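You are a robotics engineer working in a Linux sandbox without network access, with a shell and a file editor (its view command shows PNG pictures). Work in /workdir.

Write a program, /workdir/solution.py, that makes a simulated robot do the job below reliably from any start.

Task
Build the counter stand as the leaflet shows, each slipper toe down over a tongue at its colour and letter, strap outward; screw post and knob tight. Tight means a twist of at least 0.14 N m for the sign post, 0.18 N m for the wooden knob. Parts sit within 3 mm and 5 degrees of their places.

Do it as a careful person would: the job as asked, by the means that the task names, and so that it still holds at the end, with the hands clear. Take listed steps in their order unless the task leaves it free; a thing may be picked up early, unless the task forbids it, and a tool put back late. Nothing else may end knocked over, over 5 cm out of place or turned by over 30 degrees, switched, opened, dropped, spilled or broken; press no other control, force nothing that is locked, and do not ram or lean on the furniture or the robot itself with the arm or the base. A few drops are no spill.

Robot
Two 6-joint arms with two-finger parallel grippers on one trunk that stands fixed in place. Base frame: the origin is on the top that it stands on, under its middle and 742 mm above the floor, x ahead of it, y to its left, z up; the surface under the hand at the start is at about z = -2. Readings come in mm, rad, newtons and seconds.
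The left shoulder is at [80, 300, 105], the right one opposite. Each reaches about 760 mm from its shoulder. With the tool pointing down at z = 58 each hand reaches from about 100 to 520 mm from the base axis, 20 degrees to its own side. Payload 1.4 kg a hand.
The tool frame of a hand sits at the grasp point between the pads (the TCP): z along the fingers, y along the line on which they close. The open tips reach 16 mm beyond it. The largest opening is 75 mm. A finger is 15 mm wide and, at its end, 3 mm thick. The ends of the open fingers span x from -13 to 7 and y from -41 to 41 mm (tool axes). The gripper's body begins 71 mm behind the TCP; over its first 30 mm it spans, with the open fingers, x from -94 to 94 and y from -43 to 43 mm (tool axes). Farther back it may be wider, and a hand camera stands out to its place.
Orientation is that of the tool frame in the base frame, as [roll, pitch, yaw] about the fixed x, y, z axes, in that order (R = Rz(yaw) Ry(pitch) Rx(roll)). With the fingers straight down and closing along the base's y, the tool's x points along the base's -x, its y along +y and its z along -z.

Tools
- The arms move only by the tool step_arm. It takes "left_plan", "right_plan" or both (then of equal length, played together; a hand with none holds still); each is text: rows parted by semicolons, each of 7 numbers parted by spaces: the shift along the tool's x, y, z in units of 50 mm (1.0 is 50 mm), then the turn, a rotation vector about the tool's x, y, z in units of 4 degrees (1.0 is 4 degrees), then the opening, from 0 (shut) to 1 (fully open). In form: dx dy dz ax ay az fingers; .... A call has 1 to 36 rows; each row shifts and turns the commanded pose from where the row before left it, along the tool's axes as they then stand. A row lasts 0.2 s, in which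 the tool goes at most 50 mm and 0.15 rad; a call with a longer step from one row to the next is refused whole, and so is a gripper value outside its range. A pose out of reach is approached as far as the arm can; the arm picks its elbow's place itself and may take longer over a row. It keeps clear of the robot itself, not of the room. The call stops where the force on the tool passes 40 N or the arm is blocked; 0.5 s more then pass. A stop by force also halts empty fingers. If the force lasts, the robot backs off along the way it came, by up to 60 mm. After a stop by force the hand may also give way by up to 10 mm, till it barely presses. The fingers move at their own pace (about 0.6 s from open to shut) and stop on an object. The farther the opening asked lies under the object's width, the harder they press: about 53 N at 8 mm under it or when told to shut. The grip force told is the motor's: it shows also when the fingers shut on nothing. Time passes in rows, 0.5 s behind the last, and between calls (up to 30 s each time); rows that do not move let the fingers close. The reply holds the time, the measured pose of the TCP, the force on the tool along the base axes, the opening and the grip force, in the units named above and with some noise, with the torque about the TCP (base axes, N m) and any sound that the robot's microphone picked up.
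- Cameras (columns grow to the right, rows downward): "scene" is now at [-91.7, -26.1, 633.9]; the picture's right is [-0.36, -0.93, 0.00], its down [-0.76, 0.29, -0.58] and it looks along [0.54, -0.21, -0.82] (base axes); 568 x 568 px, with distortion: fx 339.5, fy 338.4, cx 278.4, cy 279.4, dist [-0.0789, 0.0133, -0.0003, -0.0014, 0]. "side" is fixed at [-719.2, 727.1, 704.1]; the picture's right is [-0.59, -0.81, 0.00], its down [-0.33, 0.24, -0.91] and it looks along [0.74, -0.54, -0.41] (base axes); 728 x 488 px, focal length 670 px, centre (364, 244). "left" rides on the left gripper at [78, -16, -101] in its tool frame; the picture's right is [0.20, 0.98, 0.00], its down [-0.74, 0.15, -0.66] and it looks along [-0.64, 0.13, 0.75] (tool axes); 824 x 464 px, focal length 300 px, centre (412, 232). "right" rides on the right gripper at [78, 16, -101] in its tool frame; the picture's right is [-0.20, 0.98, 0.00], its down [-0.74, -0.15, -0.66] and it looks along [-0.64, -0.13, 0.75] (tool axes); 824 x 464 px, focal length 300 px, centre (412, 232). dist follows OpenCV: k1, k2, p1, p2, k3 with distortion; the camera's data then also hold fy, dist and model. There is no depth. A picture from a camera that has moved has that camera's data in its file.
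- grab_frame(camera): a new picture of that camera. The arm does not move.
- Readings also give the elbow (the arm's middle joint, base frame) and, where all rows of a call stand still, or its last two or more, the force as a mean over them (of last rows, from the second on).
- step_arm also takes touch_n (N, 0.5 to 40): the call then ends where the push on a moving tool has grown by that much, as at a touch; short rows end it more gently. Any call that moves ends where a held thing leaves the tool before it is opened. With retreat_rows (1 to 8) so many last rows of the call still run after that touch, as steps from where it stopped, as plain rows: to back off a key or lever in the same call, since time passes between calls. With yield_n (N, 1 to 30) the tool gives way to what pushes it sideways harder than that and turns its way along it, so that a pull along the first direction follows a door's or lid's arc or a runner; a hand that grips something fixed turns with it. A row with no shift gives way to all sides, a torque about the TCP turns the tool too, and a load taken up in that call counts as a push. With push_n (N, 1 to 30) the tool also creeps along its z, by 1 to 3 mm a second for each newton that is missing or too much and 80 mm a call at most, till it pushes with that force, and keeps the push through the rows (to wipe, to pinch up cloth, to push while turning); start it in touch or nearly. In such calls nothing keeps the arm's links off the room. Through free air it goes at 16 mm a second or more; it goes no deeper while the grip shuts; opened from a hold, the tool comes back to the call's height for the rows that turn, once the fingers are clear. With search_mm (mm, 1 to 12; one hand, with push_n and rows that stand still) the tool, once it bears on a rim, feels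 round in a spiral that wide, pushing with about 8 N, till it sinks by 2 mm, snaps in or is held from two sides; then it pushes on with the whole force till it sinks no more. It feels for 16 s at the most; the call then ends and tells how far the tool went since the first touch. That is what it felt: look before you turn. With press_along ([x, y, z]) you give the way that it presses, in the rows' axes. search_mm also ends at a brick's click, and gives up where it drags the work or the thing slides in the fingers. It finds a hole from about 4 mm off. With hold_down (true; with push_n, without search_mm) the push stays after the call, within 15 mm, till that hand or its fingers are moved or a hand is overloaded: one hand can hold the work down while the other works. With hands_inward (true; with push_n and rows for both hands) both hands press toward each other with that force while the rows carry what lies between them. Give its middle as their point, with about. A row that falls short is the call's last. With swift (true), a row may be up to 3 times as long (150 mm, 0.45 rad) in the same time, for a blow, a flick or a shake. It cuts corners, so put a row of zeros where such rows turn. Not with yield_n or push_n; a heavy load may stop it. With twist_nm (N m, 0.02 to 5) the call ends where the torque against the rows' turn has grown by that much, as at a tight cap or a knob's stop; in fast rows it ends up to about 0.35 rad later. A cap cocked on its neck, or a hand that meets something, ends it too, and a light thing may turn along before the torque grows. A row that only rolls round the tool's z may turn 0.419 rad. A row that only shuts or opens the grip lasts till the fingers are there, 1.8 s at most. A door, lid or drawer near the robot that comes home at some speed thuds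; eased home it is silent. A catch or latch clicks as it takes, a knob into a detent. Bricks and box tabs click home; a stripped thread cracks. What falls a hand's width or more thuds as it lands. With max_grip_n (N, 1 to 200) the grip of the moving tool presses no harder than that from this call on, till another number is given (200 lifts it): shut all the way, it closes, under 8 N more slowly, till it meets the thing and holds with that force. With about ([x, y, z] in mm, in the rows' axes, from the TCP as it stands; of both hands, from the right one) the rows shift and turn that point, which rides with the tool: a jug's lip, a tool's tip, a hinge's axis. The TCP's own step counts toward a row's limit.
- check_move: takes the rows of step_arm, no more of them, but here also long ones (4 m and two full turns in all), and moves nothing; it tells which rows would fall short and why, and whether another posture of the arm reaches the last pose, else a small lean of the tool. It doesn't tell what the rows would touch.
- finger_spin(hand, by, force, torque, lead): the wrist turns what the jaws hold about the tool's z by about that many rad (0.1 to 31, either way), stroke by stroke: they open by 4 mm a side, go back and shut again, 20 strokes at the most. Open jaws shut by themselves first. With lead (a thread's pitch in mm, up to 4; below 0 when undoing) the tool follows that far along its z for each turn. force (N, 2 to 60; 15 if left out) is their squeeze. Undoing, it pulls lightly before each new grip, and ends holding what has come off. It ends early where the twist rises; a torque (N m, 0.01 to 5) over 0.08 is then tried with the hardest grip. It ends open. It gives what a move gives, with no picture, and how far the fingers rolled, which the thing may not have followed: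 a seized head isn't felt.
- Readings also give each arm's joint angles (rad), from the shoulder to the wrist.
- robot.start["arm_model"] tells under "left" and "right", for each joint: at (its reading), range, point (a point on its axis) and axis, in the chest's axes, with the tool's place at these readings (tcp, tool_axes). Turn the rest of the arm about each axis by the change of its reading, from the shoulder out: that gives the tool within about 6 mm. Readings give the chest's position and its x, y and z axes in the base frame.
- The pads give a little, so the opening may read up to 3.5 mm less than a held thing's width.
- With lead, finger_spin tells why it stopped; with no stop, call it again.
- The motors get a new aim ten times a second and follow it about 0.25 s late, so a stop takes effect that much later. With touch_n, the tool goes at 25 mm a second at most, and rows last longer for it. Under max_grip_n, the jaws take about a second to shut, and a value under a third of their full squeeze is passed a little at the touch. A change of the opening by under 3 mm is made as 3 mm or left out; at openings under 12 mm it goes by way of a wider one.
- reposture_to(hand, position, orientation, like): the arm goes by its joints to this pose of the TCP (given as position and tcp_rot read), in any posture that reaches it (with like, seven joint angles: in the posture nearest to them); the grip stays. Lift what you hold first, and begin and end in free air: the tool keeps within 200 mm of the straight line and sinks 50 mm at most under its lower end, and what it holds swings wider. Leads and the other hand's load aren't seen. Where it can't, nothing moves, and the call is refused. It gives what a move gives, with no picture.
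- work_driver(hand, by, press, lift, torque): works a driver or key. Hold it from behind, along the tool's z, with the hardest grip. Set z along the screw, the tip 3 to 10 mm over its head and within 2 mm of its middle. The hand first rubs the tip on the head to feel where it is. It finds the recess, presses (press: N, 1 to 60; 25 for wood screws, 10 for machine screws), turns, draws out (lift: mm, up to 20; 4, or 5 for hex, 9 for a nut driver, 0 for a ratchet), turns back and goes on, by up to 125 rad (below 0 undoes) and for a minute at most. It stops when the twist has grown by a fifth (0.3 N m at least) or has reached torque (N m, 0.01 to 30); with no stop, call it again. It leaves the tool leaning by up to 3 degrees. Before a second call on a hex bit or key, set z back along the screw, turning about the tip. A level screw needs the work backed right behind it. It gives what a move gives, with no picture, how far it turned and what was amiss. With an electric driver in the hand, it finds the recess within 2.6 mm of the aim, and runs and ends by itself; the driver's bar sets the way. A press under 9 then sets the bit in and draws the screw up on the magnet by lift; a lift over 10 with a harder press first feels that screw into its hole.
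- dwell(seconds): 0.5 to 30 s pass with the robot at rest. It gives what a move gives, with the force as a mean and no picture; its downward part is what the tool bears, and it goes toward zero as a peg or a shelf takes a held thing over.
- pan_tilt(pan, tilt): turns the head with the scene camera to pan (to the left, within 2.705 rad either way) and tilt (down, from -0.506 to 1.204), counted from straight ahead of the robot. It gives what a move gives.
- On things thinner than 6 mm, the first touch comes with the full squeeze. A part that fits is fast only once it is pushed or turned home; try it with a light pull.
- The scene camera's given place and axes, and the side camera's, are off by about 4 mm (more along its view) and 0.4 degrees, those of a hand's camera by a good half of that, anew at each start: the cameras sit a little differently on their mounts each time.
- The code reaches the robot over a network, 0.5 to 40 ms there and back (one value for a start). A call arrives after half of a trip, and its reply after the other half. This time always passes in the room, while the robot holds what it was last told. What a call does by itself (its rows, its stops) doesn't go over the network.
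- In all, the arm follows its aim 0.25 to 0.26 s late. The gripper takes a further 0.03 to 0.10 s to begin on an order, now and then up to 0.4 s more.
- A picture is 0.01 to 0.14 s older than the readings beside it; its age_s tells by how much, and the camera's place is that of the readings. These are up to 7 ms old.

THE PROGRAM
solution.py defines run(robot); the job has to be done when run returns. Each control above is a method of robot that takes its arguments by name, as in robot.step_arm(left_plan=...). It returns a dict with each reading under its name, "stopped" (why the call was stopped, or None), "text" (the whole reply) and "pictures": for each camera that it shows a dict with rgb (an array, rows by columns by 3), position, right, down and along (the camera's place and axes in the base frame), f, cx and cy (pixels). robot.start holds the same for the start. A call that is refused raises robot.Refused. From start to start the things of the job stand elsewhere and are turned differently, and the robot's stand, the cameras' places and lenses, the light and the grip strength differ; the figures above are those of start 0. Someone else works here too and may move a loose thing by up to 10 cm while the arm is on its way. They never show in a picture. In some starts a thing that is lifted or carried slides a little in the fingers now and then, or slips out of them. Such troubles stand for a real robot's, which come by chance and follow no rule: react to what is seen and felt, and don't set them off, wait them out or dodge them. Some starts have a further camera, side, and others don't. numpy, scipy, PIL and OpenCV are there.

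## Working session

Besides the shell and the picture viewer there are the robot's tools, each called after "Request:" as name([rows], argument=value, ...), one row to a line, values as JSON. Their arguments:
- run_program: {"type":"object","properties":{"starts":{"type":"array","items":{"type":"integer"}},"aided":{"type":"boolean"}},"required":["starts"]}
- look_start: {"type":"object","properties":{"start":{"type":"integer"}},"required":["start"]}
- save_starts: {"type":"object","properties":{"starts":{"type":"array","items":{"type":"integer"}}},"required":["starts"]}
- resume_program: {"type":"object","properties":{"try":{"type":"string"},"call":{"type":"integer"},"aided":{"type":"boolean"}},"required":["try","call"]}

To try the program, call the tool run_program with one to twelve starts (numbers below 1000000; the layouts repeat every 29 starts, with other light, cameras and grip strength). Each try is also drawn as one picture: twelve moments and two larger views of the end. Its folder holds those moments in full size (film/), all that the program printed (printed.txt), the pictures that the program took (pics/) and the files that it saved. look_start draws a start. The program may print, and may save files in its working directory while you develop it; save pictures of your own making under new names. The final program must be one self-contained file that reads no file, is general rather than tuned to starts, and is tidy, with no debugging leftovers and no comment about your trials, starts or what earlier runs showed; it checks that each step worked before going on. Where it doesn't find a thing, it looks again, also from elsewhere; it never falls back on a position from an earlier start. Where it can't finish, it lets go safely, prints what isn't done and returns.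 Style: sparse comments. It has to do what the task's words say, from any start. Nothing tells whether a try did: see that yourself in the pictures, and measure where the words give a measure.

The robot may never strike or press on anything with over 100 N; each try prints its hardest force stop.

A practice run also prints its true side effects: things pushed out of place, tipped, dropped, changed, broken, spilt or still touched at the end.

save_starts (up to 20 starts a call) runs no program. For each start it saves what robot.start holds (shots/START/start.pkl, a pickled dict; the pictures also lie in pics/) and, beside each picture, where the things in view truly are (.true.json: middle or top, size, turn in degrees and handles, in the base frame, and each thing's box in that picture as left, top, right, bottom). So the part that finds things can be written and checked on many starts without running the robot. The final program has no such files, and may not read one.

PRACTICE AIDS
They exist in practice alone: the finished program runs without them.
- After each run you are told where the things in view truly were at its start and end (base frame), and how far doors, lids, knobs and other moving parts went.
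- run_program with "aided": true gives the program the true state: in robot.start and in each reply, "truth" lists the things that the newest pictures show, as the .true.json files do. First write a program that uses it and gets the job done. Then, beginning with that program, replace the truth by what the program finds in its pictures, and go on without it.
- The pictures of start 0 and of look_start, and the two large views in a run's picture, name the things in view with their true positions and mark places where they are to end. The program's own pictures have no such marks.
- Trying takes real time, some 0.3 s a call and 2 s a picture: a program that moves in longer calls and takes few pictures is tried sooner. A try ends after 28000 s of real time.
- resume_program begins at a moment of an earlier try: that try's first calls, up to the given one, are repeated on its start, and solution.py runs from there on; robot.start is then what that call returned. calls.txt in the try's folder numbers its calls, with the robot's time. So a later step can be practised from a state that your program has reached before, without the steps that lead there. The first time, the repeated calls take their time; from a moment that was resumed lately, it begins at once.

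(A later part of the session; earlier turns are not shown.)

Request:
run_program(starts=[134,137,139,140,142,143,144,146,162,136,148,152])

```text
start 134: the program ran to its end; ended at 2074 s after 1041 calls; force stops 0; side effects: none; picture: runs/045_start134/film.png
truly, at the start (base frame, mm): stand base middle [375.0, 205.0, 10.0], turned -98.0 degrees; small orange right-foot slipper middle [368.0, -142.0, 14.0], turned 6.0 degrees; small orange left-foot slipper middle [492.0, 510.0, 14.0], turned -178.0 degrees; small purple right-foot slipper middle [136.0, 597.0, 14.0], turned 3.0 degrees; small purple left-foot slipper middle [578.0, -195.0, 14.0], turned 92.0 degrees; small teal right-foot slipper middle [258.0, -113.0, 14.0], turned 1.0 degrees; small teal left-foot slipper middle [398.0, 581.0, 14.0], turned -180.0 degrees; wooden tongue middle [196.0, 446.0, 56.0], turned -100.0 degrees; wooden tongue middle [229.0, 440.0, 56.0], turned -100.0 degrees; wooden tongue middle [269.0, 433.0, 56.0], turned -100.0 degrees; wooden tongue middle [314.0, 425.0, 56.0], turned -100.0 degrees; wooden tongue middle [354.0, 418.0, 56.0], turned -100.0 degrees; wooden tongue middle [387.0, 412.0, 56.0], turned -100.0 degrees; stand sign middle [276.0, 16.0, 15.0], turned -177.0 degrees; sign post middle [580.0, 118.0, 130.0], turned -128.0 degrees; wooden knob middle [131.0, 55.0, 4.0], turned -2.0 degrees
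truly, at the end (base frame, mm): stand base middle [375.0, 205.0, 10.0], turned -98.0 degrees; small orange right-foot slipper middle [299.0, 262.0, 97.0], turned 52.0 degrees; small orange left-foot slipper middle [285.0, 173.0, 97.0], turned 111.0 degrees; small purple right-foot slipper middle [358.0, 112.0, 96.0], turned 171.0 degrees; small purple left-foot slipper middle [453.0, 151.0, 96.0], turned -132.0 degrees; small teal right-foot slipper middle [460.0, 247.0, 96.0], turned -68.0 degrees; small teal left-foot slipper middle [395.0, 298.0, 96.0], turned -9.0 degrees; wooden tongue middle [296.0, 174.0, 57.0], turned -68.0 degrees; wooden tongue middle [308.0, 257.0, 57.0], turned -128.0 degrees; wooden tongue middle [454.0, 236.0, 57.0], turned -68.0 degrees; wooden tongue middle [441.0, 152.0, 57.0], turned -128.0 degrees; wooden tongue middle [362.0, 121.0, 57.0], turned 172.0 degrees; wooden tongue middle [388.0, 289.0, 57.0], turned 172.0 degrees; stand sign middle [375.0, 205.0, 233.0], turned -98.0 degrees; sign post middle [375.0, 205.0, 144.0], turned -121.0 degrees; wooden knob middle [375.0, 205.0, 272.0], turned 134.0 degrees

start 137: the program ran to its end; ended at 1929 s after 967 calls; force stops 0; side effects: none; picture: runs/045_start137/film.png
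truly, at the start (base frame, mm): stand base middle [418.0, 173.0, 13.0], turned -6.0 degrees; small orange right-foot slipper middle [368.0, -118.0, 17.0], turned -4.0 degrees; small orange left-foot slipper middle [520.0, 530.0, 17.0], turned -179.0 degrees; small purple right-foot slipper middle [163.0, 606.0, 17.0], turned 3.0 degrees; small purple left-foot slipper middle [487.0, -205.0, 17.0], turned -4.0 degrees; small teal right-foot slipper middle [220.0, -190.0, 17.0], turned -147.0 degrees; small teal left-foot slipper middle [368.0, 553.0, 17.0], turned 139.0 degrees; wooden tongue middle [301.0, 387.0, 60.0], turned -102.0 degrees; wooden tongue middle [334.0, 380.0, 60.0], turned -102.0 degrees; wooden tongue middle [382.0, 371.0, 59.0], turned -102.0 degrees; wooden tongue middle [419.0, 362.0, 60.0], turned -102.0 degrees; wooden tongue middle [458.0, 354.0, 60.0], turned -102.0 degrees; wooden tongue middle [491.0, 347.0, 60.0], turned -102.0 degrees; stand sign middle [116.0, 148.0, 18.0], turned -163.0 degrees; sign post middle [628.0, 92.0, 133.0], turned -58.0 degrees; wooden knob middle [228.0, 138.0, 7.0], turned -2.0 degrees
truly, at the end (base frame, mm): stand base middle [418.0, 173.0, 13.0], turned -6.0 degrees; small orange right-foot slipper middle [360.0, 98.0, 99.0], turned 144.0 degrees; small orange left-foot slipper middle [455.0, 85.0, 100.0], turned -157.0 degrees; small purple right-foot slipper middle [512.0, 160.0, 100.0], turned -96.0 degrees; small purple left-foot slipper middle [473.0, 250.0, 99.0], turned -37.0 degrees; small teal right-foot slipper middle [381.0, 261.0, 100.0], turned 23.0 degrees; small teal left-foot slipper middle [324.0, 183.0, 100.0], turned 83.0 degrees; wooden tongue middle [502.0, 163.0, 61.0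], turned -96.0 degrees; wooden tongue middle [452.0, 95.0, 61.0], turned -156.0 degrees; wooden tongue middle [468.0, 241.0, 61.0], turned -36.0 degrees; wooden tongue middle [384.0, 250.0, 61.0], turned -156.0 degrees; wooden tongue middle [334.0, 183.0, 61.0], turned -96.0 degrees; wooden tongue middle [367.0, 104.0, 61.0], turned -36.0 degrees; stand sign middle [418.0, 172.0, 236.0], turned 173.0 degrees; sign post middle [418.0, 173.0, 147.0], turned 132.0 degrees; wooden knob middle [418.0, 173.0, 275.0], turned -52.0 degrees

start 139: the program ran to its end; ended at 1860 s after 942 calls; force stops 0; side effects: none; picture: runs/045_start139/film.png
truly, at the start (base frame, mm): stand base middle [368.0, 265.0, 14.0], turned 90.0 degrees; small orange right-foot slipper middle [361.0, -62.0, 18.0], turned 16.0 degrees; small orange left-foot slipper middle [444.0, 635.0, 18.0], turned 175.0 degrees; small purple right-foot slipper middle [67.0, 586.0, 18.0], turned -92.0 degrees; small purple left-foot slipper middle [474.0, -212.0, 18.0], turned -80.0 degrees; small teal right-foot slipper middle [103.0, -113.0, 18.0], turned -178.0 degrees; small teal left-foot slipper middle [255.0, 603.0, 18.0], turned 175.0 degrees; wooden tongue middle [178.0, 438.0, 61.0], turned -87.0 degrees; wooden tongue middle [218.0, 440.0, 61.0], turned -87.0 degrees; wooden tongue middle [264.0, 443.0, 61.0], turned -87.0 degrees; wooden tongue middle [304.0, 445.0, 61.0], turned -87.0 degrees; wooden tongue middle [338.0, 446.0, 61.0], turned -87.0 degrees; stand sign middle [141.0, 121.0, 19.0], turned -72.0 degrees; sign post middle [572.0, 81.0, 134.0], turned -110.0 degrees; wooden knob middle [484.0, 97.0, 8.0], turned -149.0 degrees; tongue rack middle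 [241.0, 442.0, 5.0], turned -87.0 degrees
truly, at the end (base frame, mm): stand base middle [368.0, 265.0, 14.0], turned 90.0 degrees; small orange right-foot slipper middle [449.0, 216.0, 100.0], turned -119.0 degrees; small orange left-foot slipper middle [450.0, 312.0, 101.0], turned -61.0 degrees; small purple right-foot slipper middle [365.0, 360.0, 101.0], turned 1.0 degrees; small purple left-foot slipper middle [284.0, 310.0, 101.0], turned 60.0 degrees; small teal right-foot slipper middle [285.0, 219.0, 100.0], turned 121.0 degrees; small teal left-foot slipper middle [372.0, 171.0, 100.0], turned 179.0 degrees; wooden tongue middle [294.0, 307.0, 62.0], turned -120.0 degrees; wooden tongue middle [295.0, 222.0, 62.0], turned -60.0 degrees; wooden tongue middle [441.0, 223.0, 62.0], turned -120.0 degrees; wooden tongue middle [441.0, 308.0, 62.0], turned -60.0 degrees; wooden tongue middle [367.0, 350.0, 62.0], turned -180.0 degrees; wooden tongue middle [368.0, 180.0, 62.0], turned -180.0 degrees; stand sign middle [368.0, 266.0, 238.0], turned 92.0 degrees; sign post middle [368.0, 265.0, 148.0], turned -66.0 degrees; wooden knob middle [368.0, 265.0, 277.0], turned -131.0 degrees

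start 140: the program ran to its end; ended at 2748 s after 1481 calls; force stops 0; side effects: none; picture: runs/045_start140/film.png
truly, at the start (base frame, mm): stand base middle [393.0, 236.0, 16.0], turned -91.0 degrees; small orange right-foot slipper middle [336.0, -199.0, 20.0], turned -27.0 degrees; small orange left-foot slipper middle [496.0, 606.0, 20.0], turned -174.0 degrees; small purple right-foot slipper middle [124.0, 505.0, 20.0], turned 24.0 degrees; small purple left-foot slipper middle [568.0, -156.0, 20.0], turned 65.0 degrees; small teal right-foot slipper middle [219.0, -149.0, 20.0], turned -6.0 degrees; small teal left-foot slipper middle [285.0, 585.0, 20.0], turned 171.0 degrees; wooden tongue middle [248.0, 453.0, 62.0], turned -101.0 degrees; wooden tongue middle [281.0, 446.0, 62.0], turned -101.0 degrees; wooden tongue middle [320.0, 438.0, 62.0], turned -101.0 degrees; wooden tongue middle [365.0, 429.0, 62.0], turned -101.0 degrees; wooden tongue middle [405.0, 422.0, 62.0], turned -101.0 degrees; wooden tongue middle [438.0, 415.0, 62.0], turned -101.0 degrees; stand sign middle [175.0, 216.0, 21.0], turned -144.0 degrees; sign post middle [616.0, 116.0, 136.0], turned -92.0 degrees; wooden knob middle [238.0, -5.0, 10.0], turned 63.0 degrees
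truly, at the end (base frame, mm): stand base middle [393.0, 236.0, 16.0], turned -92.0 degrees; small orange right-foot slipper middle [311.0, 286.0, 103.0], turned 59.0 degrees; small orange left-foot slipper middle [309.0, 191.0, 103.0], turned 118.0 degrees; small purple right-foot slipper middle [391.0, 141.0, 103.0], turned 178.0 degrees; small purple left-foot slipper middle [471.0, 183.0, 102.0], turned -123.0 degrees; small teal right-foot slipper middle [477.0, 279.0, 102.0], turned -61.0 degrees; small teal left-foot slipper middle [393.0, 331.0, 102.0], turned -2.0 degrees; wooden tongue middle [465.0, 192.0, 63.0], turned -122.0 degrees; wooden tongue middle [395.0, 321.0, 63.0], turned 178.0 degrees; wooden tongue middle [468.0, 276.0, 63.0], turned -62.0 degrees; wooden tongue middle [390.0, 152.0, 63.0], turned 178.0 degrees; wooden tongue middle [320.0, 280.0, 63.0], turned -122.0 degrees; wooden tongue middle [318.0, 197.0, 63.0], turned -62.0 degrees; stand sign middle [393.0, 237.0, 239.0], turned 89.0 degrees; sign post middle [393.0, 236.0, 150.0], turned 130.0 degrees; wooden knob middle [393.0, 236.0, 278.0], turned 110.0 degrees

start 142: the program ran to its end; ended at 1824 s after 928 calls; force stops 0; side effects: none; picture: runs/045_start142/film.png
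truly, at the start (base frame, mm): stand base middle [344.0, -181.0, 19.0], turned -104.0 degrees; small orange right-foot slipper middle [380.0, -563.0, 23.0], turned 0.0 degrees; small orange left-foot slipper middle [453.0, 214.0, 23.0], turned 176.0 degrees; small purple right-foot slipper middle [208.0, 178.0, 23.0], turned 4.0 degrees; small purple left-foot slipper middle [551.0, -552.0, 23.0], turned 162.0 degrees; small teal right-foot slipper middle [204.0, -550.0, 23.0], turned 38.0 degrees; small teal left-foot slipper middle [339.0, 166.0, 23.0], turned 174.0 degrees; wooden tongue middle [261.0, 22.0, 66.0], turned -88.0 degrees; wooden tongue middle [295.0, 24.0, 66.0], turned -88.0 degrees; wooden tongue middle [335.0, 25.0, 66.0], turned -88.0 degrees; wooden tongue middle [381.0, 27.0, 66.0], turned -88.0 degrees; wooden tongue middle [421.0, 29.0, 66.0], turned -88.0 degrees; wooden tongue middle [455.0, 30.0, 66.0], turned -88.0 degrees; stand sign middle [442.0, -391.0, 24.0], turned -21.0 degrees; sign post middle [553.0, -403.0, 139.0], turned -95.0 degrees; wooden knob middle [177.0, -416.0, 13.0], turned 115.0 degrees
truly, at the end (base frame, mm): stand base middle [344.0, -181.0, 19.0], turned -104.0 degrees; small orange right-foot slipper middle [274.0, -117.0, 106.0], turned 46.0 degrees; small orange left-foot slipper middle [253.0, -207.0, 106.0], turned 105.0 degrees; small purple right-foot slipper middle [317.0, -272.0, 105.0], turned 166.0 degrees; small purple left-foot slipper middle [411.0, -248.0, 106.0], turned -134.0 degrees; small teal right-foot slipper middle [435.0, -156.0, 106.0], turned -73.0 degrees; small teal left-foot slipper middle [364.0, -89.0, 105.0], turned -14.0 degrees; wooden tongue middle [365.0, -99.0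, 67.0], turned -14.0 degrees; wooden tongue middle [322.0, -263.0, 67.0], turned 166.0 degrees; wooden tongue middle [426.0, -159.0, 67.0], turned -74.0 degrees; wooden tongue middle [405.0, -240.0, 67.0], turned -134.0 degrees; wooden tongue middle [283.0, -122.0, 67.0], turned -134.0 degrees; wooden tongue middle [262.0, -204.0, 67.0], turned -74.0 degrees; stand sign middle [343.0, -181.0, 242.0], turned 77.0 degrees; sign post middle [344.0, -181.0, 153.0], turned -8.0 degrees; wooden knob middle [344.0, -181.0, 281.0], turned -120.0 degrees

start 143: the program ran to its end; ended at 2605 s after 1322 calls; force stops 0; side effects: none; picture: runs/045_start143/film.png
truly, at the start (base frame, mm): stand base middle [287.0, 230.0, 19.0], turned 4.0 degrees; small orange right-foot slipper middle [333.0, -131.0, 23.0], turned -1.0 degrees; small orange left-foot slipper middle [412.0, 599.0, 23.0], turned -179.0 degrees; small purple right-foot slipper middle [123.0, 579.0, 23.0], turned 63.0 degrees; small purple left-foot slipper middle [484.0, -36.0, 23.0], turned -41.0 degrees; small teal right-foot slipper middle [163.0, -101.0, 23.0], turned -76.0 degrees; small teal left-foot slipper middle [314.0, 580.0, 23.0], turned -177.0 degrees; wooden tongue middle [163.0, 431.0, 65.0], turned -87.0 degrees; wooden tongue middle [197.0, 432.0, 65.0], turned -87.0 degrees; wooden tongue middle [237.0, 435.0, 65.0], turned -87.0 degrees; wooden tongue middle [283.0, 437.0, 65.0], turned -87.0 degrees; wooden tongue middle [323.0, 439.0, 65.0], turned -87.0 degrees; wooden tongue middle [357.0, 441.0, 65.0], turned -87.0 degrees; stand sign middle [562.0, 280.0, 24.0], turned 152.0 degrees; sign post middle [479.0, 183.0, 139.0], turned -87.0 degrees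; wooden knob middle [92.0, 31.0, 13.0], turned -179.0 degrees
truly, at the end (base frame, mm): stand base middle [290.0, 231.0, 19.0], turned 4.0 degrees; small orange right-foot slipper middle [246.0, 147.0, 106.0], turned 154.0 degrees; small orange left-foot slipper middle [343.0, 151.0, 106.0], turned -146.0 degrees; small purple right-foot slipper middle [384.0, 229.0, 104.0], turned -83.0 degrees; small purple left-foot slipper middle [322.0, 320.0, 105.0], turned -26.0 degrees; small teal right-foot slipper middle [235.0, 309.0, 106.0], turned 34.0 degrees; small teal left-foot slipper middle [196.0, 211.0, 103.0], turned 95.0 degrees; wooden tongue middle [205.0, 221.0, 67.0], turned -86.0 degrees; wooden tongue middle [242.0, 301.0, 66.0], turned -146.0 degrees; wooden tongue middle [374.0, 236.0, 66.0], turned -86.0 degrees; wooden tongue middle [336.0, 160.0, 66.0], turned -146.0 degrees; wooden tongue middle [252.0, 155.0, 66.0], turned 154.0 degrees; wooden tongue middle [325.0, 308.0, 67.0], turned -26.0 degrees; stand sign middle [290.0, 231.0, 242.0], turned -174.0 degrees; sign post middle [290.0, 231.0, 153.0], turned -10.0 degrees; wooden knob middle [290.0, 231.0, 281.0], turned -80.0 degrees

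start 144: the program ran to its end; ended at 1969 s after 1005 calls; force stops 0; side effects: none; picture: runs/045_start144/film.png
truly, at the start (base frame, mm): stand base middle [366.0, 133.0, 12.0], turned 81.0 degrees; small orange right-foot slipper middle [325.0, -279.0, 16.0], turned -5.0 degrees; small orange left-foot slipper middle [455.0, 488.0, 16.0], turned 170.0 degrees; small purple right-foot slipper middle [86.0, 461.0, 16.0], turned -57.0 degrees; small purple left-foot slipper middle [561.0, -254.0, 16.0], turned -72.0 degrees; small teal right-foot slipper middle [223.0, -219.0, 16.0], turned 5.0 degrees; small teal left-foot slipper middle [247.0, 523.0, 16.0], turned 167.0 degrees; wooden tongue middle [281.0, 360.0, 58.0], turned -95.0 degrees; wooden tongue middle [315.0, 357.0, 58.0], turned -95.0 degrees; wooden tongue middle [354.0, 353.0, 58.0], turned -95.0 degrees; wooden tongue middle [400.0, 349.0, 58.0], turned -95.0 degrees; wooden tongue middle [440.0, 345.0, 58.0], turned -95.0 degrees; wooden tongue middle [474.0, 342.0, 58.0], turned -95.0 degrees; stand sign middle [120.0, 134.0, 17.0], turned -79.0 degrees; sign post middle [366.0, -91.0, 131.0], turned -104.0 degrees; wooden knob middle [56.0, -99.0, 6.0], turned 10.0 degrees
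truly, at the end (base frame, mm): stand base middle [366.0, 133.0, 12.0], turned 81.0 degrees; small orange right-foot slipper middle [438.0, 72.0, 98.0], turned -128.0 degrees; small orange left-foot slipper middle [455.0, 166.0, 99.0], turned -69.0 degrees; small purple right-foot slipper middle [382.0, 227.0, 98.0], turned -8.0 degrees; small purple left-foot slipper middle [295.0, 197.0, 98.0], turned 52.0 degrees; small teal right-foot slipper middle [276.0, 102.0, 98.0], turned 112.0 degrees; small teal left-foot slipper middle [346.0, 41.0, 98.0], turned 170.0 degrees; wooden tongue middle [287.0, 103.0, 59.0], turned -69.0 degrees; wooden tongue middle [300.0, 187.0, 59.0], turned -129.0 degrees; wooden tongue middle [444.0, 165.0, 59.0], turned -69.0 degrees; wooden tongue middle [432.0, 81.0, 59.0], turned -129.0 degrees; wooden tongue middle [353.0, 50.0, 59.0], turned 171.0 degrees; wooden tongue middle [379.0, 217.0, 59.0], turned 171.0 degrees; stand sign middle [366.0, 133.0, 235.0], turned 82.0 degrees; sign post middle [366.0, 133.0, 146.0], turned -39.0 degrees; wooden knob middle [366.0, 133.0, 274.0], turned -173.0 degrees

start 146: the program ran to its end; ended at 1807 s after 905 calls; force stops 0; side effects: none; picture: runs/045_start146/film.png
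truly, at the start (base frame, mm): stand base middle [402.0, 194.0, 17.0], turned 11.0 degrees; small orange right-foot slipper middle [387.0, -178.0, 21.0], turned -23.0 degrees; small orange left-foot slipper middle [394.0, 549.0, 21.0], turned 179.0 degrees; small purple right-foot slipper middle [42.0, 567.0, 21.0], turned -154.0 degrees; small purple left-foot slipper middle [590.0, -61.0, 21.0], turned 14.0 degrees; small teal right-foot slipper middle [231.0, -197.0, 21.0], turned -21.0 degrees; small teal left-foot slipper middle [234.0, 571.0, 21.0], turned -175.0 degrees; wooden tongue middle [135.0, 380.0, 63.0], turned -89.0 degrees; wooden tongue middle [169.0, 381.0, 63.0], turned -89.0 degrees; wooden tongue middle [209.0, 381.0, 63.0], turned -89.0 degrees; wooden tongue middle [255.0, 382.0, 63.0], turned -89.0 degrees; wooden tongue middle [295.0, 383.0, 63.0], turned -89.0 degrees; wooden tongue middle [329.0, 384.0, 63.0], turned -89.0 degrees; stand sign middle [156.0, 1.0, 22.0], turned 61.0 degrees; sign post middle [449.0, -10.0, 136.0], turned -81.0 degrees; wooden knob middle [159.0, 97.0, 11.0], turned 61.0 degrees
truly, at the end (base frame, mm): stand base middle [403.0, 194.0, 17.0], turned 11.0 degrees; small orange right-foot slipper middle [373.0, 104.0, 103.0], turned 162.0 degrees; small orange left-foot slipper middle [467.0, 126.0, 103.0], turned -140.0 degrees; small purple right-foot slipper middle [495.0, 214.0, 103.0], turned -78.0 degrees; small purple left-foot slipper middle [431.0, 285.0, 103.0], turned -20.0 degrees; small teal right-foot slipper middle [342.0, 267.0, 103.0], turned 42.0 degrees; small teal left-foot slipper middle [311.0, 171.0, 103.0], turned 101.0 degrees; wooden tongue middle [320.0, 178.0, 64.0], turned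 -79.0 degrees; wooden tongue middle [347.0, 259.0, 64.0], turned -139.0 degrees; wooden tongue middle [459.0, 131.0, 64.0], turned -139.0 degrees; wooden tongue middle [486.0, 211.0, 64.0], turned -79.0 degrees; wooden tongue middle [376.0, 114.0, 64.0], turned 161.0 degrees; wooden tongue middle [430.0, 274.0, 64.0], turned 161.0 degrees; stand sign middle [402.0, 195.0, 240.0], turned -166.0 degrees; sign post middle [403.0, 194.0, 151.0], turned -26.0 degrees; wooden knob middle [403.0, 194.0, 279.0], turned 148.0 degrees

start 162: the program ran to its end; ended at 2388 s after 1199 calls; force stops 0; side effects: none; picture: runs/045_start162/film.png
truly, at the start (base frame, mm): stand base middle [360.0, 161.0, 15.0], turned -87.0 degrees; small orange right-foot slipper middle [377.0, -216.0, 19.0], turned 1.0 degrees; small orange left-foot slipper middle [425.0, 523.0, 19.0], turned 177.0 degrees; small purple right-foot slipper middle [199.0, 616.0, 19.0], turned -166.0 degrees; small purple left-foot slipper middle [553.0, -189.0, 19.0], turned 83.0 degrees; small teal right-foot slipper middle [225.0, -189.0, 19.0], turned -15.0 degrees; small teal left-foot slipper middle [324.0, 559.0, 19.0], turned 180.0 degrees; wooden tongue middle [215.0, 359.0, 61.0], turned -90.0 degrees; wooden tongue middle [249.0, 360.0, 61.0], turned -90.0 degrees; wooden tongue middle [289.0, 360.0, 61.0], turned -90.0 degrees; wooden tongue middle [335.0, 360.0, 61.0], turned -90.0 degrees; wooden tongue middle [375.0, 361.0, 61.0], turned -90.0 degrees; wooden tongue middle [409.0, 361.0, 61.0], turned -90.0 degrees; stand sign middle [133.0, -37.0, 20.0], turned 38.0 degrees; sign post middle [552.0, -5.0, 134.0], turned -70.0 degrees; wooden knob middle [387.0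, -59.0, 9.0], turned 43.0 degrees
truly, at the end (base frame, mm): stand base middle [360.0, 161.0, 15.0], turned -87.0 degrees; small orange right-foot slipper middle [275.0, 203.0, 102.0], turned 63.0 degrees; small orange left-foot slipper middle [278.0, 114.0, 101.0], turned 121.0 degrees; small purple right-foot slipper middle [368.0, 66.0, 102.0], turned -177.0 degrees; small purple left-foot slipper middle [447.0, 125.0, 100.0], turned -123.0 degrees; small teal right-foot slipper middle [435.0, 220.0, 100.0], turned -56.0 degrees; small teal left-foot slipper middle [362.0, 256.0, 100.0], turned 4.0 degrees; wooden tongue middle [284.0, 199.0, 62.0], turned -117.0 degrees; wooden tongue middle [289.0, 115.0, 62.0], turned -57.0 degrees; wooden tongue middle [436.0, 123.0, 62.0], turned -117.0 degrees; wooden tongue middle [431.0, 208.0, 62.0], turned -57.0 degrees; wooden tongue middle [355.0, 246.0, 62.0], turned -177.0 degrees; wooden tongue middle [366.0, 76.0, 62.0], turned -177.0 degrees; stand sign middle [360.0, 160.0, 238.0], turned 95.0 degrees; sign post middle [360.0, 161.0, 149.0], turned -24.0 degrees; wooden knob middle [360.0, 161.0, 277.0], turned 45.0 degrees

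start 136: the program ran to its end; ended at 2250 s after 1121 calls; force stops 0; side effects: none; picture: runs/045_start136/film.png
truly, at the start (base frame, mm): stand base middle [279.0, -208.0, 16.0], turned -16.0 degrees; small orange right-foot slipper middle [297.0, -601.0, 20.0], turned -7.0 degrees; small orange left-foot slipper middle [471.0, 128.0, 20.0], turned 167.0 degrees; small purple right-foot slipper middle [230.0, 144.0, 20.0], turned 169.0 degrees; small purple left-foot slipper middle [467.0, -647.0, 20.0], turned 141.0 degrees; small teal right-foot slipper middle [55.0, -567.0, 20.0], turned 63.0 degrees; small teal left-foot slipper middle [338.0, 140.0, 20.0], turned -169.0 degrees; wooden tongue middle [286.0, 1.0, 62.0], turned -99.0 degrees; wooden tongue middle [319.0, -4.0, 62.0], turned -99.0 degrees; wooden tongue middle [359.0, -10.0, 62.0], turned -99.0 degrees; wooden tongue middle [404.0, -17.0, 62.0], turned -99.0 degrees; wooden tongue middle [444.0, -23.0, 62.0], turned -99.0 degrees; wooden tongue middle [477.0, -29.0, 62.0], turned -99.0 degrees; stand sign middle [557.0, -250.0, 21.0], turned 111.0 degrees; sign post middle [486.0, -448.0, 135.0], turned -121.0 degrees; wooden knob middle [140.0, -423.0, 10.0], turned 16.0 degrees
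truly, at the end (base frame, mm): stand base middle [279.0, -208.0, 16.0], turned -16.0 degrees; small orange right-foot slipper middle [211.0, -274.0, 103.0], turned 133.0 degrees; small orange left-foot slipper middle [301.0, -300.0, 103.0], turned -166.0 degrees; small purple right-foot slipper middle [371.0, -233.0, 102.0], turned -106.0 degrees; small purple left-foot slipper middle [347.0, -141.0, 102.0], turned -47.0 degrees; small teal right-foot slipper middle [254.0, -117.0, 102.0], turned 14.0 degrees; small teal left-foot slipper middle [210.0, -176.0, 105.0], turned 70.0 degrees; wooden tongue middle [340.0, -149.0, 63.0], turned -46.0 degrees; wooden tongue middle [299.0, -290.0, 63.0], turned -166.0 degrees; wooden tongue middle [361.0, -232.0, 63.0], turned -106.0 degrees; wooden tongue middle [259.0, -125.0, 63.0], turned -166.0 degrees; wooden tongue middle [218.0, -267.0, 63.0], turned -46.0 degrees; wooden tongue middle [204.0, -184.0, 63.0], turned -106.0 degrees; stand sign middle [279.0, -208.0, 239.0], turned 163.0 degrees; sign post middle [279.0, -208.0, 149.0], turned -63.0 degrees; wooden knob middle [279.0, -208.0, 278.0], turned 160.0 degrees

start 148: the program ran to its end; ended at 2055 s after 1050 calls; force stops 0; side effects: none; picture: runs/045_start148/film.png
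truly, at the start (base frame, mm): stand base middle [366.0, -195.0, 14.0], turned 89.0 degrees; small orange right-foot slipper middle [363.0, -592.0, 18.0], turned 13.0 degrees; small orange left-foot slipper middle [423.0, 191.0, 18.0], turned -173.0 degrees; small purple right-foot slipper middle [177.0, 185.0, 18.0], turned 176.0 degrees; small purple left-foot slipper middle [581.0, -572.0, 18.0], turned 176.0 degrees; small teal right-foot slipper middle [116.0, -543.0, 18.0], turned -122.0 degrees; small teal left-foot slipper middle [311.0, 170.0, 18.0], turned -163.0 degrees; wooden tongue middle [151.0, -21.0, 60.0], turned -79.0 degrees; wooden tongue middle [184.0, -14.0, 60.0], turned -79.0 degrees; wooden tongue middle [223.0, -6.0, 60.0], turned -79.0 degrees; wooden tongue middle [268.0, 3.0, 60.0], turned -79.0 degrees; wooden tongue middle [308.0, 11.0, 60.0], turned -79.0 degrees; wooden tongue middle [341.0, 18.0, 60.0], turned -79.0 degrees; stand sign middle [343.0, -424.0, 19.0], turned -25.0 degrees; sign post middle [479.0, -396.0, 133.0], turned -80.0 degrees; wooden knob middle [554.0, -371.0, 8.0], turned 130.0 degrees
truly, at the end (base frame, mm): stand base middle [366.0, -195.0, 14.0], turned 89.0 degrees; small orange right-foot slipper middle [446.0, -244.0, 100.0], turned -122.0 degrees; small orange left-foot slipper middle [453.0, -156.0, 100.0], turned -62.0 degrees; small purple right-foot slipper middle [370.0, -99.0, 101.0], turned -1.0 degrees; small purple left-foot slipper middle [285.0, -145.0, 101.0], turned 59.0 degrees; small teal right-foot slipper middle [284.0, -243.0, 101.0], turned 119.0 degrees; small teal left-foot slipper middle [371.0, -289.0, 99.0], turned 177.0 degrees; wooden tongue middle [369.0, -110.0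, 61.0], turned 179.0 degrees; wooden tongue middle [364.0, -279.0, 61.0], turned 179.0 degrees; wooden tongue middle [438.0, -239.0, 61.0], turned -121.0 degrees; wooden tongue middle [440.0, -154.0, 61.0], turned -61.0 degrees; wooden tongue middle [292.0, -236.0, 61.0], turned -61.0 degrees; wooden tongue middle [294.0, -150.0, 61.0], turned -121.0 degrees; stand sign middle [367.0, -194.0, 237.0], turned 88.0 degrees; sign post middle [366.0, -195.0, 148.0], turned -7.0 degrees; wooden knob middle [366.0, -195.0, 276.0], turned 102.0 degrees

start 152: the program ran to its end; ended at 1680 s after 901 calls; force stops 0; side effects: none; picture: runs/045_start152/film.png
truly, at the start (base frame, mm): stand base middle [538.0, -187.0, 11.0], turned -83.0 degrees; small orange right-foot slipper middle [389.0, -574.0, 15.0], turned 16.0 degrees; small orange left-foot slipper middle [455.0, 202.0, 15.0], turned 180.0 degrees; small purple right-foot slipper middle [188.0, 226.0, 15.0], turned -26.0 degrees; small purple left-foot slipper middle [548.0, -430.0, 15.0], turned 175.0 degrees; small teal right-foot slipper middle [173.0, -592.0, 15.0], turned -161.0 degrees; small teal left-foot slipper middle [350.0, 182.0, 15.0], turned -161.0 degrees; wooden tongue middle [209.0, 25.0, 58.0], turned -84.0 degrees; wooden tongue middle [243.0, 28.0, 58.0], turned -84.0 degrees; wooden tongue middle [283.0, 33.0, 58.0], turned -84.0 degrees; wooden tongue middle [328.0, 38.0, 58.0], turned -84.0 degrees; wooden tongue middle [368.0, 42.0, 58.0], turned -84.0 degrees; wooden tongue middle [402.0, 46.0, 58.0], turned -84.0 degrees; stand sign middle [219.0, -414.0, 16.0], turned 75.0 degrees; sign post middle [411.0, -403.0, 131.0], turned -74.0 degrees;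 wooden knob middle [136.0, -214.0, 5.0], turned -134.0 degrees
truly, at the end (base frame, mm): stand base middle [538.0, -187.0, 11.0], turned -83.0 degrees; small orange right-foot slipper middle [447.0, -159.0, 97.0], turned 69.0 degrees; small orange left-foot slipper middle [471.0, -255.0, 97.0], turned 128.0 degrees; small purple right-foot slipper middle [562.0, -280.0, 97.0], turned -173.0 degrees; small purple left-foot slipper middle [625.0, -227.0, 98.0], turned -113.0 degrees; small teal right-foot slipper middle [614.0, -129.0, 98.0], turned -53.0 degrees; small teal left-foot slipper middle [514.0, -95.0, 96.0], turned 0.0 degrees; wooden tongue middle [552.0, -271.0, 59.0], turned -173.0 degrees; wooden tongue middle [605.0, -135.0, 59.0], turned -53.0 degrees; wooden tongue middle [616.0, -220.0, 59.0], turned -113.0 degrees; wooden tongue middle [524.0, -103.0, 60.0], turned -173.0 degrees; wooden tongue middle [473.0, -241.0, 60.0], turned -53.0 degrees; wooden tongue middle [460.0, -155.0, 59.0], turned -113.0 degrees; stand sign middle [219.0, -414.0, 16.0], turned 75.0 degrees; sign post middle [457.0, -628.0, 4.0], turned 50.0 degrees; wooden knob middle [136.0, -214.0, 5.0], turned -134.0 degrees
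STOP the post the thread of the post does not catch
```

```bash
cd /workdir; grep TROUBLE runs/045*/log.txt; cat dev/lg.sh; grep CHECKPOINT runs/045_start152/log.txt | tail -12
```

```text
runs/045_start134/log.txt: 668.3 TROUBLE no clear way for the left arm
runs/045_start134/log.txt:1417.4 TROUBLE the sign is not square to its place
runs/045_start136/log.txt:1992.4 TROUBLE the right arm was stopped on its way
runs/045_start137/log.txt:1093.0 TROUBLE the post is not in the hand as expected
runs/045_start137/log.txt:1114.0 TROUBLE the post is not in the hand as expected
runs/045_start137/log.txt:1117.6 TROUBLE no room to put the post down
runs/045_start137/log.txt:1130.5 TROUBLE the post is not in the hand as expected
runs/045_start139/log.txt: 835.2 TROUBLE no clear way for the left arm
runs/045_start140/log.txt:1257.2 TROUBLE the thread of the post does not catch
runs/045_start140/log.txt:1486.1 TROUBLE the post does not go onto its pin
runs/045_start140/log.txt:1688.0 TROUBLE the post does not go onto its pin
runs/045_start140/log.txt:1843.7 TROUBLE the post does not go onto its pin
runs/045_start140/log.txt:2208.8 TROUBLE the sign is not square to its place
runs/045_start143/log.txt:1946.7 TROUBLE the teal slipper 2 is not in the hand as expected
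runs/045_start143/log.txt:2007.7 TROUBLE the teal slipper 2 is not in the hand as expected
runs/045_start143/log.txt:2090.9 TROUBLE the teal slipper 2 is not in the hand as expected
runs/045_start143/log.txt:2182.6 TROUBLE the teal slipper 2 is not in the hand as expected
runs/045_start143/log.txt:2277.6 TROUBLE the teal slipper 2 is not in the hand as expected
runs/045_start152/log.txt:1127.7 TROUBLE the post is not in the hand as expected
runs/045_start152/log.txt:1230.7 TROUBLE the post is not in the hand as expected
runs/045_start152/log.txt:1293.7 TROUBLE no clear way for the right arm
runs/045_start152/log.txt:1366.3 TROUBLE the post is not in the hand as expected
runs/045_start152/log.txt:1456.0 TROUBLE the post is not in the hand as expected
runs/045_start152/log.txt:1654.7 TROUBLE the thread of the post does not catch
runs/045_start162/log.txt:1615.1 TROUBLE no clear way for the left arm
# sh lg.sh RUN [t0 t1]
for r in /workdir/runs/$1; do echo $r; awk -v a=${2:-0} -v b=${3:-99999} '$1+0>=a && $1+0<=b' $r/log.txt | grep -v " pic \| base \| sight \| settle \|restored\|reply: stopped\| watch \| seek \| lean \| foot \| mount \| leaflet \| bring " | sed "s,; the commanded pose is now the measured one,,; s,(.* hand): ,," | cut -c1-150 | grep -v "^   *File\|^      "; done
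 612.6 CHECKPOINT 337 the slipper at orange R cpu 42
 676.1 CHECKPOINT 370 the slipper at purple L cpu 45
 826.4 CHECKPOINT 447 the slipper at purple R cpu 56
 915.9 CHECKPOINT 498 the slipper at teal R cpu 60
1017.4 CHECKPOINT 552 the slipper at teal L cpu 65
1067.4 CHECKPOINT 583 the post cpu 67
1127.7 CHECKPOINT 620 
1230.7 CHECKPOINT 671 
1293.7 CHECKPOINT 702 
1366.3 CHECKPOINT 741 
1456.0 CHECKPOINT 788 
1654.7 CHECKPOINT 891 
```

View /workdir/runs/045_start152/film.png

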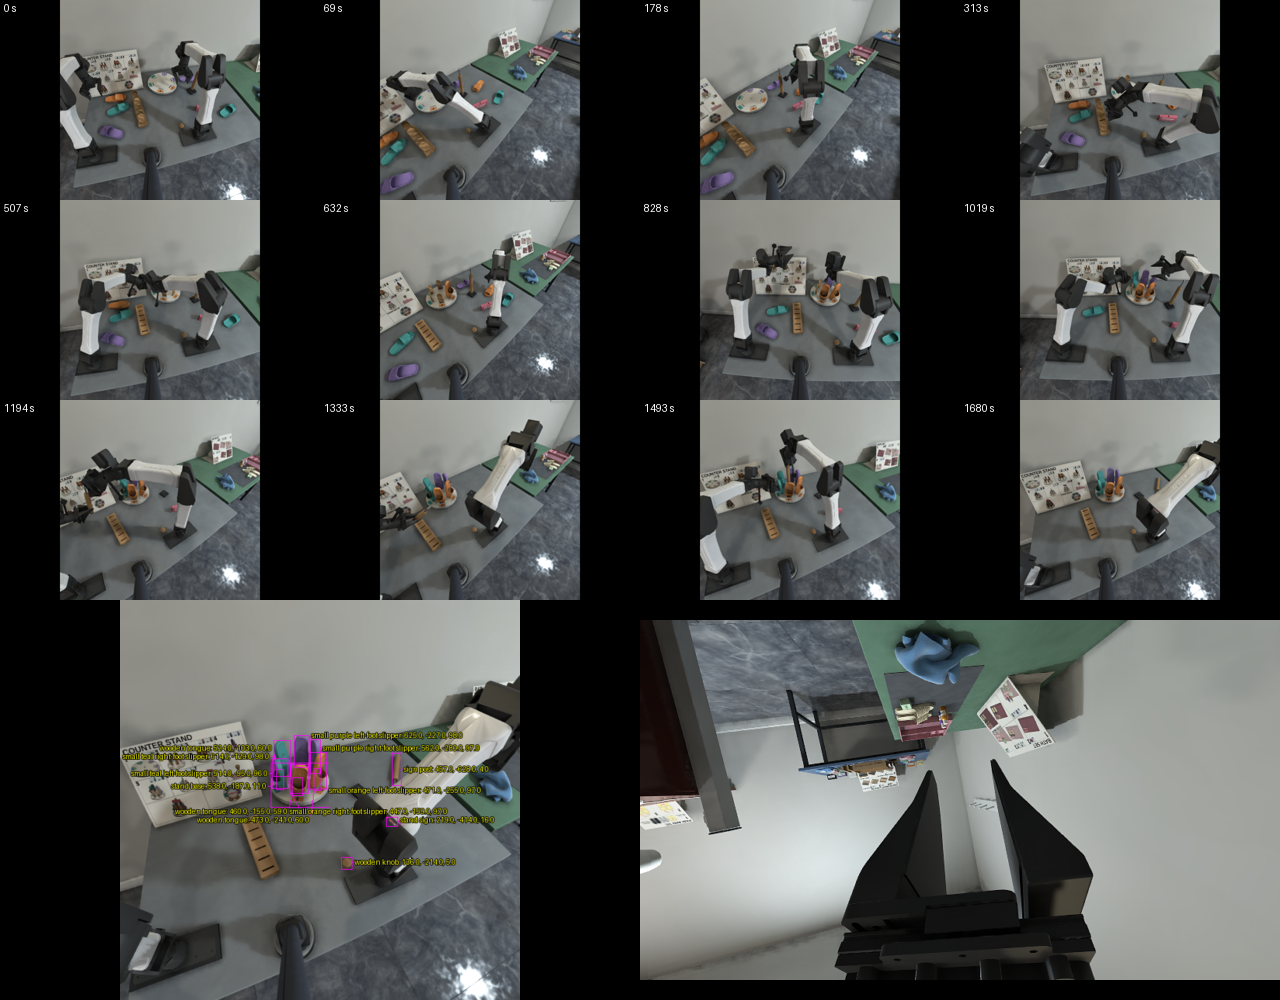

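```bash
cd /workdir/dev; sh lg.sh 045_start152 1067 1700 | cut -c1-130 | head -150
```

```text
/workdir/runs/045_start152
1067.4 MOUNTED teal slipper 2 [-0.1 0.6 1.2 -1.0 0.6 0.0]
1067.4 CHECKPOINT 583 the post cpu 67
1069.0 TAKE post right grasp 137 [0.0 0.0 174.0] [0.68 -0.18 -0.71] 25 cost 2.39 0.00
1082.4 closed 23.80 25 53.70 [0.8 -0.7 -1.8] [0.35 -0.76 -0.69 0.13 0.07 -0.01]
1096.7 SLID post [2.0 2.0 2.0] 0.42 0.39
1100.2 feel 1 4
1113.9 seat 0 [1.6 -0.9 -0.0] [4.0 0.4 3.8]
1115.6 DESYNC right [1.5 -24.4 34.9 -24.7 2.4 0.7] 4.80 0.01
1116.4 feel 1 4
1127.7 seat 1 [-0.1 0.5 -6.0] [1.7 -1.6 1.2]
1127.7 SLID post [-16.0 12.0 -84.0] 0.44 0.08
1127.7 CHECKPOINT 620 
1127.7 TROUBLE the post is not in the hand as expected
1131.7 PASS post to left 268 [0.0 0.0 100.0] [-0.00 -1.00 -0.00] 25 9.44 10.70
1149.8 SLID post [14.0 6.0 85.0] 0.38 -0.21
1168.0 SLID post [8.0 -8.0 -34.0] 0.77 0.33
1168.0 PASS post to left 238 [0.0 0.0 100.0] [-0.97 -0.26 -0.00] 25 9.44 10.88
1190.5 closed 24.10 25 53.80 [0.12 0.73 0.37] [0.17 0.68 0.43 -0.16 -0.06 -0.15]
1193.8 PASS post to right 161 [0.0 0.0 174.0] [0.61 0.35 -0.71] 25 5.21 6.50
1209.4 closed 24.20 25 54.20 [-11.9 -7.2 -3.9] [-9.1 -3.4 -0.4 0.2 -1.8 0.4]
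1230.7 SLID post [10.0 2.0 -80.0] 0.35 0.13
1230.7 CHECKPOINT 671 
1230.7 TROUBLE the post is not in the hand as expected
1235.2 PUT DOWN post [285.0 -557.4 -8.3] 1 5.30
1247.9    reply: heard thud
1259.7 TAKE post right grasp 97 [0.0 0.0 174.0] [-0.00 -0.71 -0.71] 25 cost 3.18 0.00
1273.2 closed 23.60 25 53.90 [0.7 6.0 -14.4] [3.6 4.3 -11.8 -0.7 -0.3 1.1]
1285.5 SLID post [12.0 14.0 -42.0] 0.23 0.07
1285.5 PASS post to left 322 [0.0 0.0 100.0] [0.71 0.71 -0.00] 25 9.44 10.69
1293.7 CHECKPOINT 702 
1293.7 TROUBLE no clear way for the right arm
1300.7 PASS post to left 202 [0.0 0.0 100.0] [-0.26 0.97 -0.00] 25 9.44 10.73
1314.1 SLID post [-12.0 16.0 24.0] 0.75 0.53
1322.9 closed 23.80 25 54.00 [0.7 -0.3 -1.9] [0.6 0.1 1.1 -0.0 0.3 0.0]
1326.2 PASS post to right 57 [0.0 0.0 174.0] [-0.68 -0.18 -0.71] 25 5.21 6.45
1345.6 closed 23.80 25 53.20 [-1.0 2.0 -0.5] [-2.1 0.8 1.5 -0.2 -0.2 -0.0]
1366.3 SLID post [0.0 -2.0 -70.0] 0.57 -0.07
1366.3 CHECKPOINT 741 
1366.3 TROUBLE the post is not in the hand as expected
1370.0 PUT DOWN post [340.9 -91.3 -8.3] 1 5.42
1386.1    reply: heard thud
1401.7 TAKE post left grasp 260 [0.0 0.0 100.0] [-0.25 -0.93 -0.26] 25 cost 6.80 0.00
1421.0 closed 24.00 25 54.20 [0.1 -0.9 -2.9] [1.2 -0.3 0.6 0.4 0.4 0.2]
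1423.0 PASS post to right 185 [0.0 0.0 174.0] [0.18 0.68 -0.71] 25 5.21 6.67
1441.8 closed 23.90 25 53.70 [-0.2 -1.4 -1.0] [0.60 -0.11 0.35 0.07 0.07 -0.15]
1455.3 DESYNC left [-5.7 -27.8 37.6 -29.1 -13.1 -14.3] 5.28 0.01
1456.0 SLID post [-14.0 12.0 -82.0] 0.53 0.36
1456.0 CHECKPOINT 788 
1456.0 TROUBLE the post is not in the hand as expected
1456.0 PASS post to left 304 [0.0 0.0 100.0] [1.00 -0.00 -0.00] 25 9.44 10.75
1473.0 SLID post [10.0 6.0 82.0] 0.48 -0.22
1492.7 SLID post [16.0 -2.0 -37.0] 0.81 0.27
1492.7 PASS post to left 292 [0.0 0.0 100.0] [0.87 -0.50 -0.00] 25 9.44 10.86
1511.5 SLID post [2.0 16.0 7.0] 0.41 0.30
1519.5 closed 24.10 25 53.80 [-0.5 0.8 -1.9] [-0.16 0.99 0.31 -0.20 -0.12 -0.09]
1522.7 PASS post to right 41 [0.0 0.0 174.0] [-0.68 0.18 -0.71] 25 5.21 6.16
1538.9 closed 23.90 25 54.60 [0.8 -0.0 -1.7] [0.4 -0.4 -1.5 -0.1 -0.1 0.0]
1542.1 SLID post [12.0 16.0 4.0] 0.70 0.62
1567.0 feel 1 4
1576.3 seat 0 [-0.1 0.8 -5.9] [5.3 -0.2 2.1]
1576.3 seated? [0.2 0.5 -5.8]
1580.2 swung
1582.2 thread -66.00 -2.29 6.52 [-7.7 -4.3 -7.2]
1587.2 feel 1 4
1600.8 seat 0 [0.8 0.4 -7.1] [4.6 -0.3 2.9]
1600.8 seated? [0.8 0.3 -6.9]
1604.7 swung
1606.7 thread -66.00 -1.23 5.28 [-5.4 -3.1 -5.0]
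1611.7 feel 1 4
1622.9 seat 0 [-0.2 0.0 -8.5] [4.5 -0.5 0.5]
1622.9 seated? [-0.3 0.2 -8.6]
1626.8 swung
1628.8 thread -66.00 -1.22 7.20 [-6.7 -1.7 -5.5]
1633.8 feel 1 4
1645.3 seat 0 [0.7 0.8 -6.2] [4.3 -0.6 1.7]
1645.3 seated? [0.4 0.9 -6.1]
1649.2 swung
1651.1 thread -66.00 -1.61 6.23 [-6.4 -3.1 -5.0]
1654.7 CHECKPOINT 891 
1654.7 TROUBLE the thread of the post does not catch
1654.7 PUT DOWN post [381.4 -556.8 -8.4] 1 4.75
1673.6    reply: heard thud
1680.0 END
```

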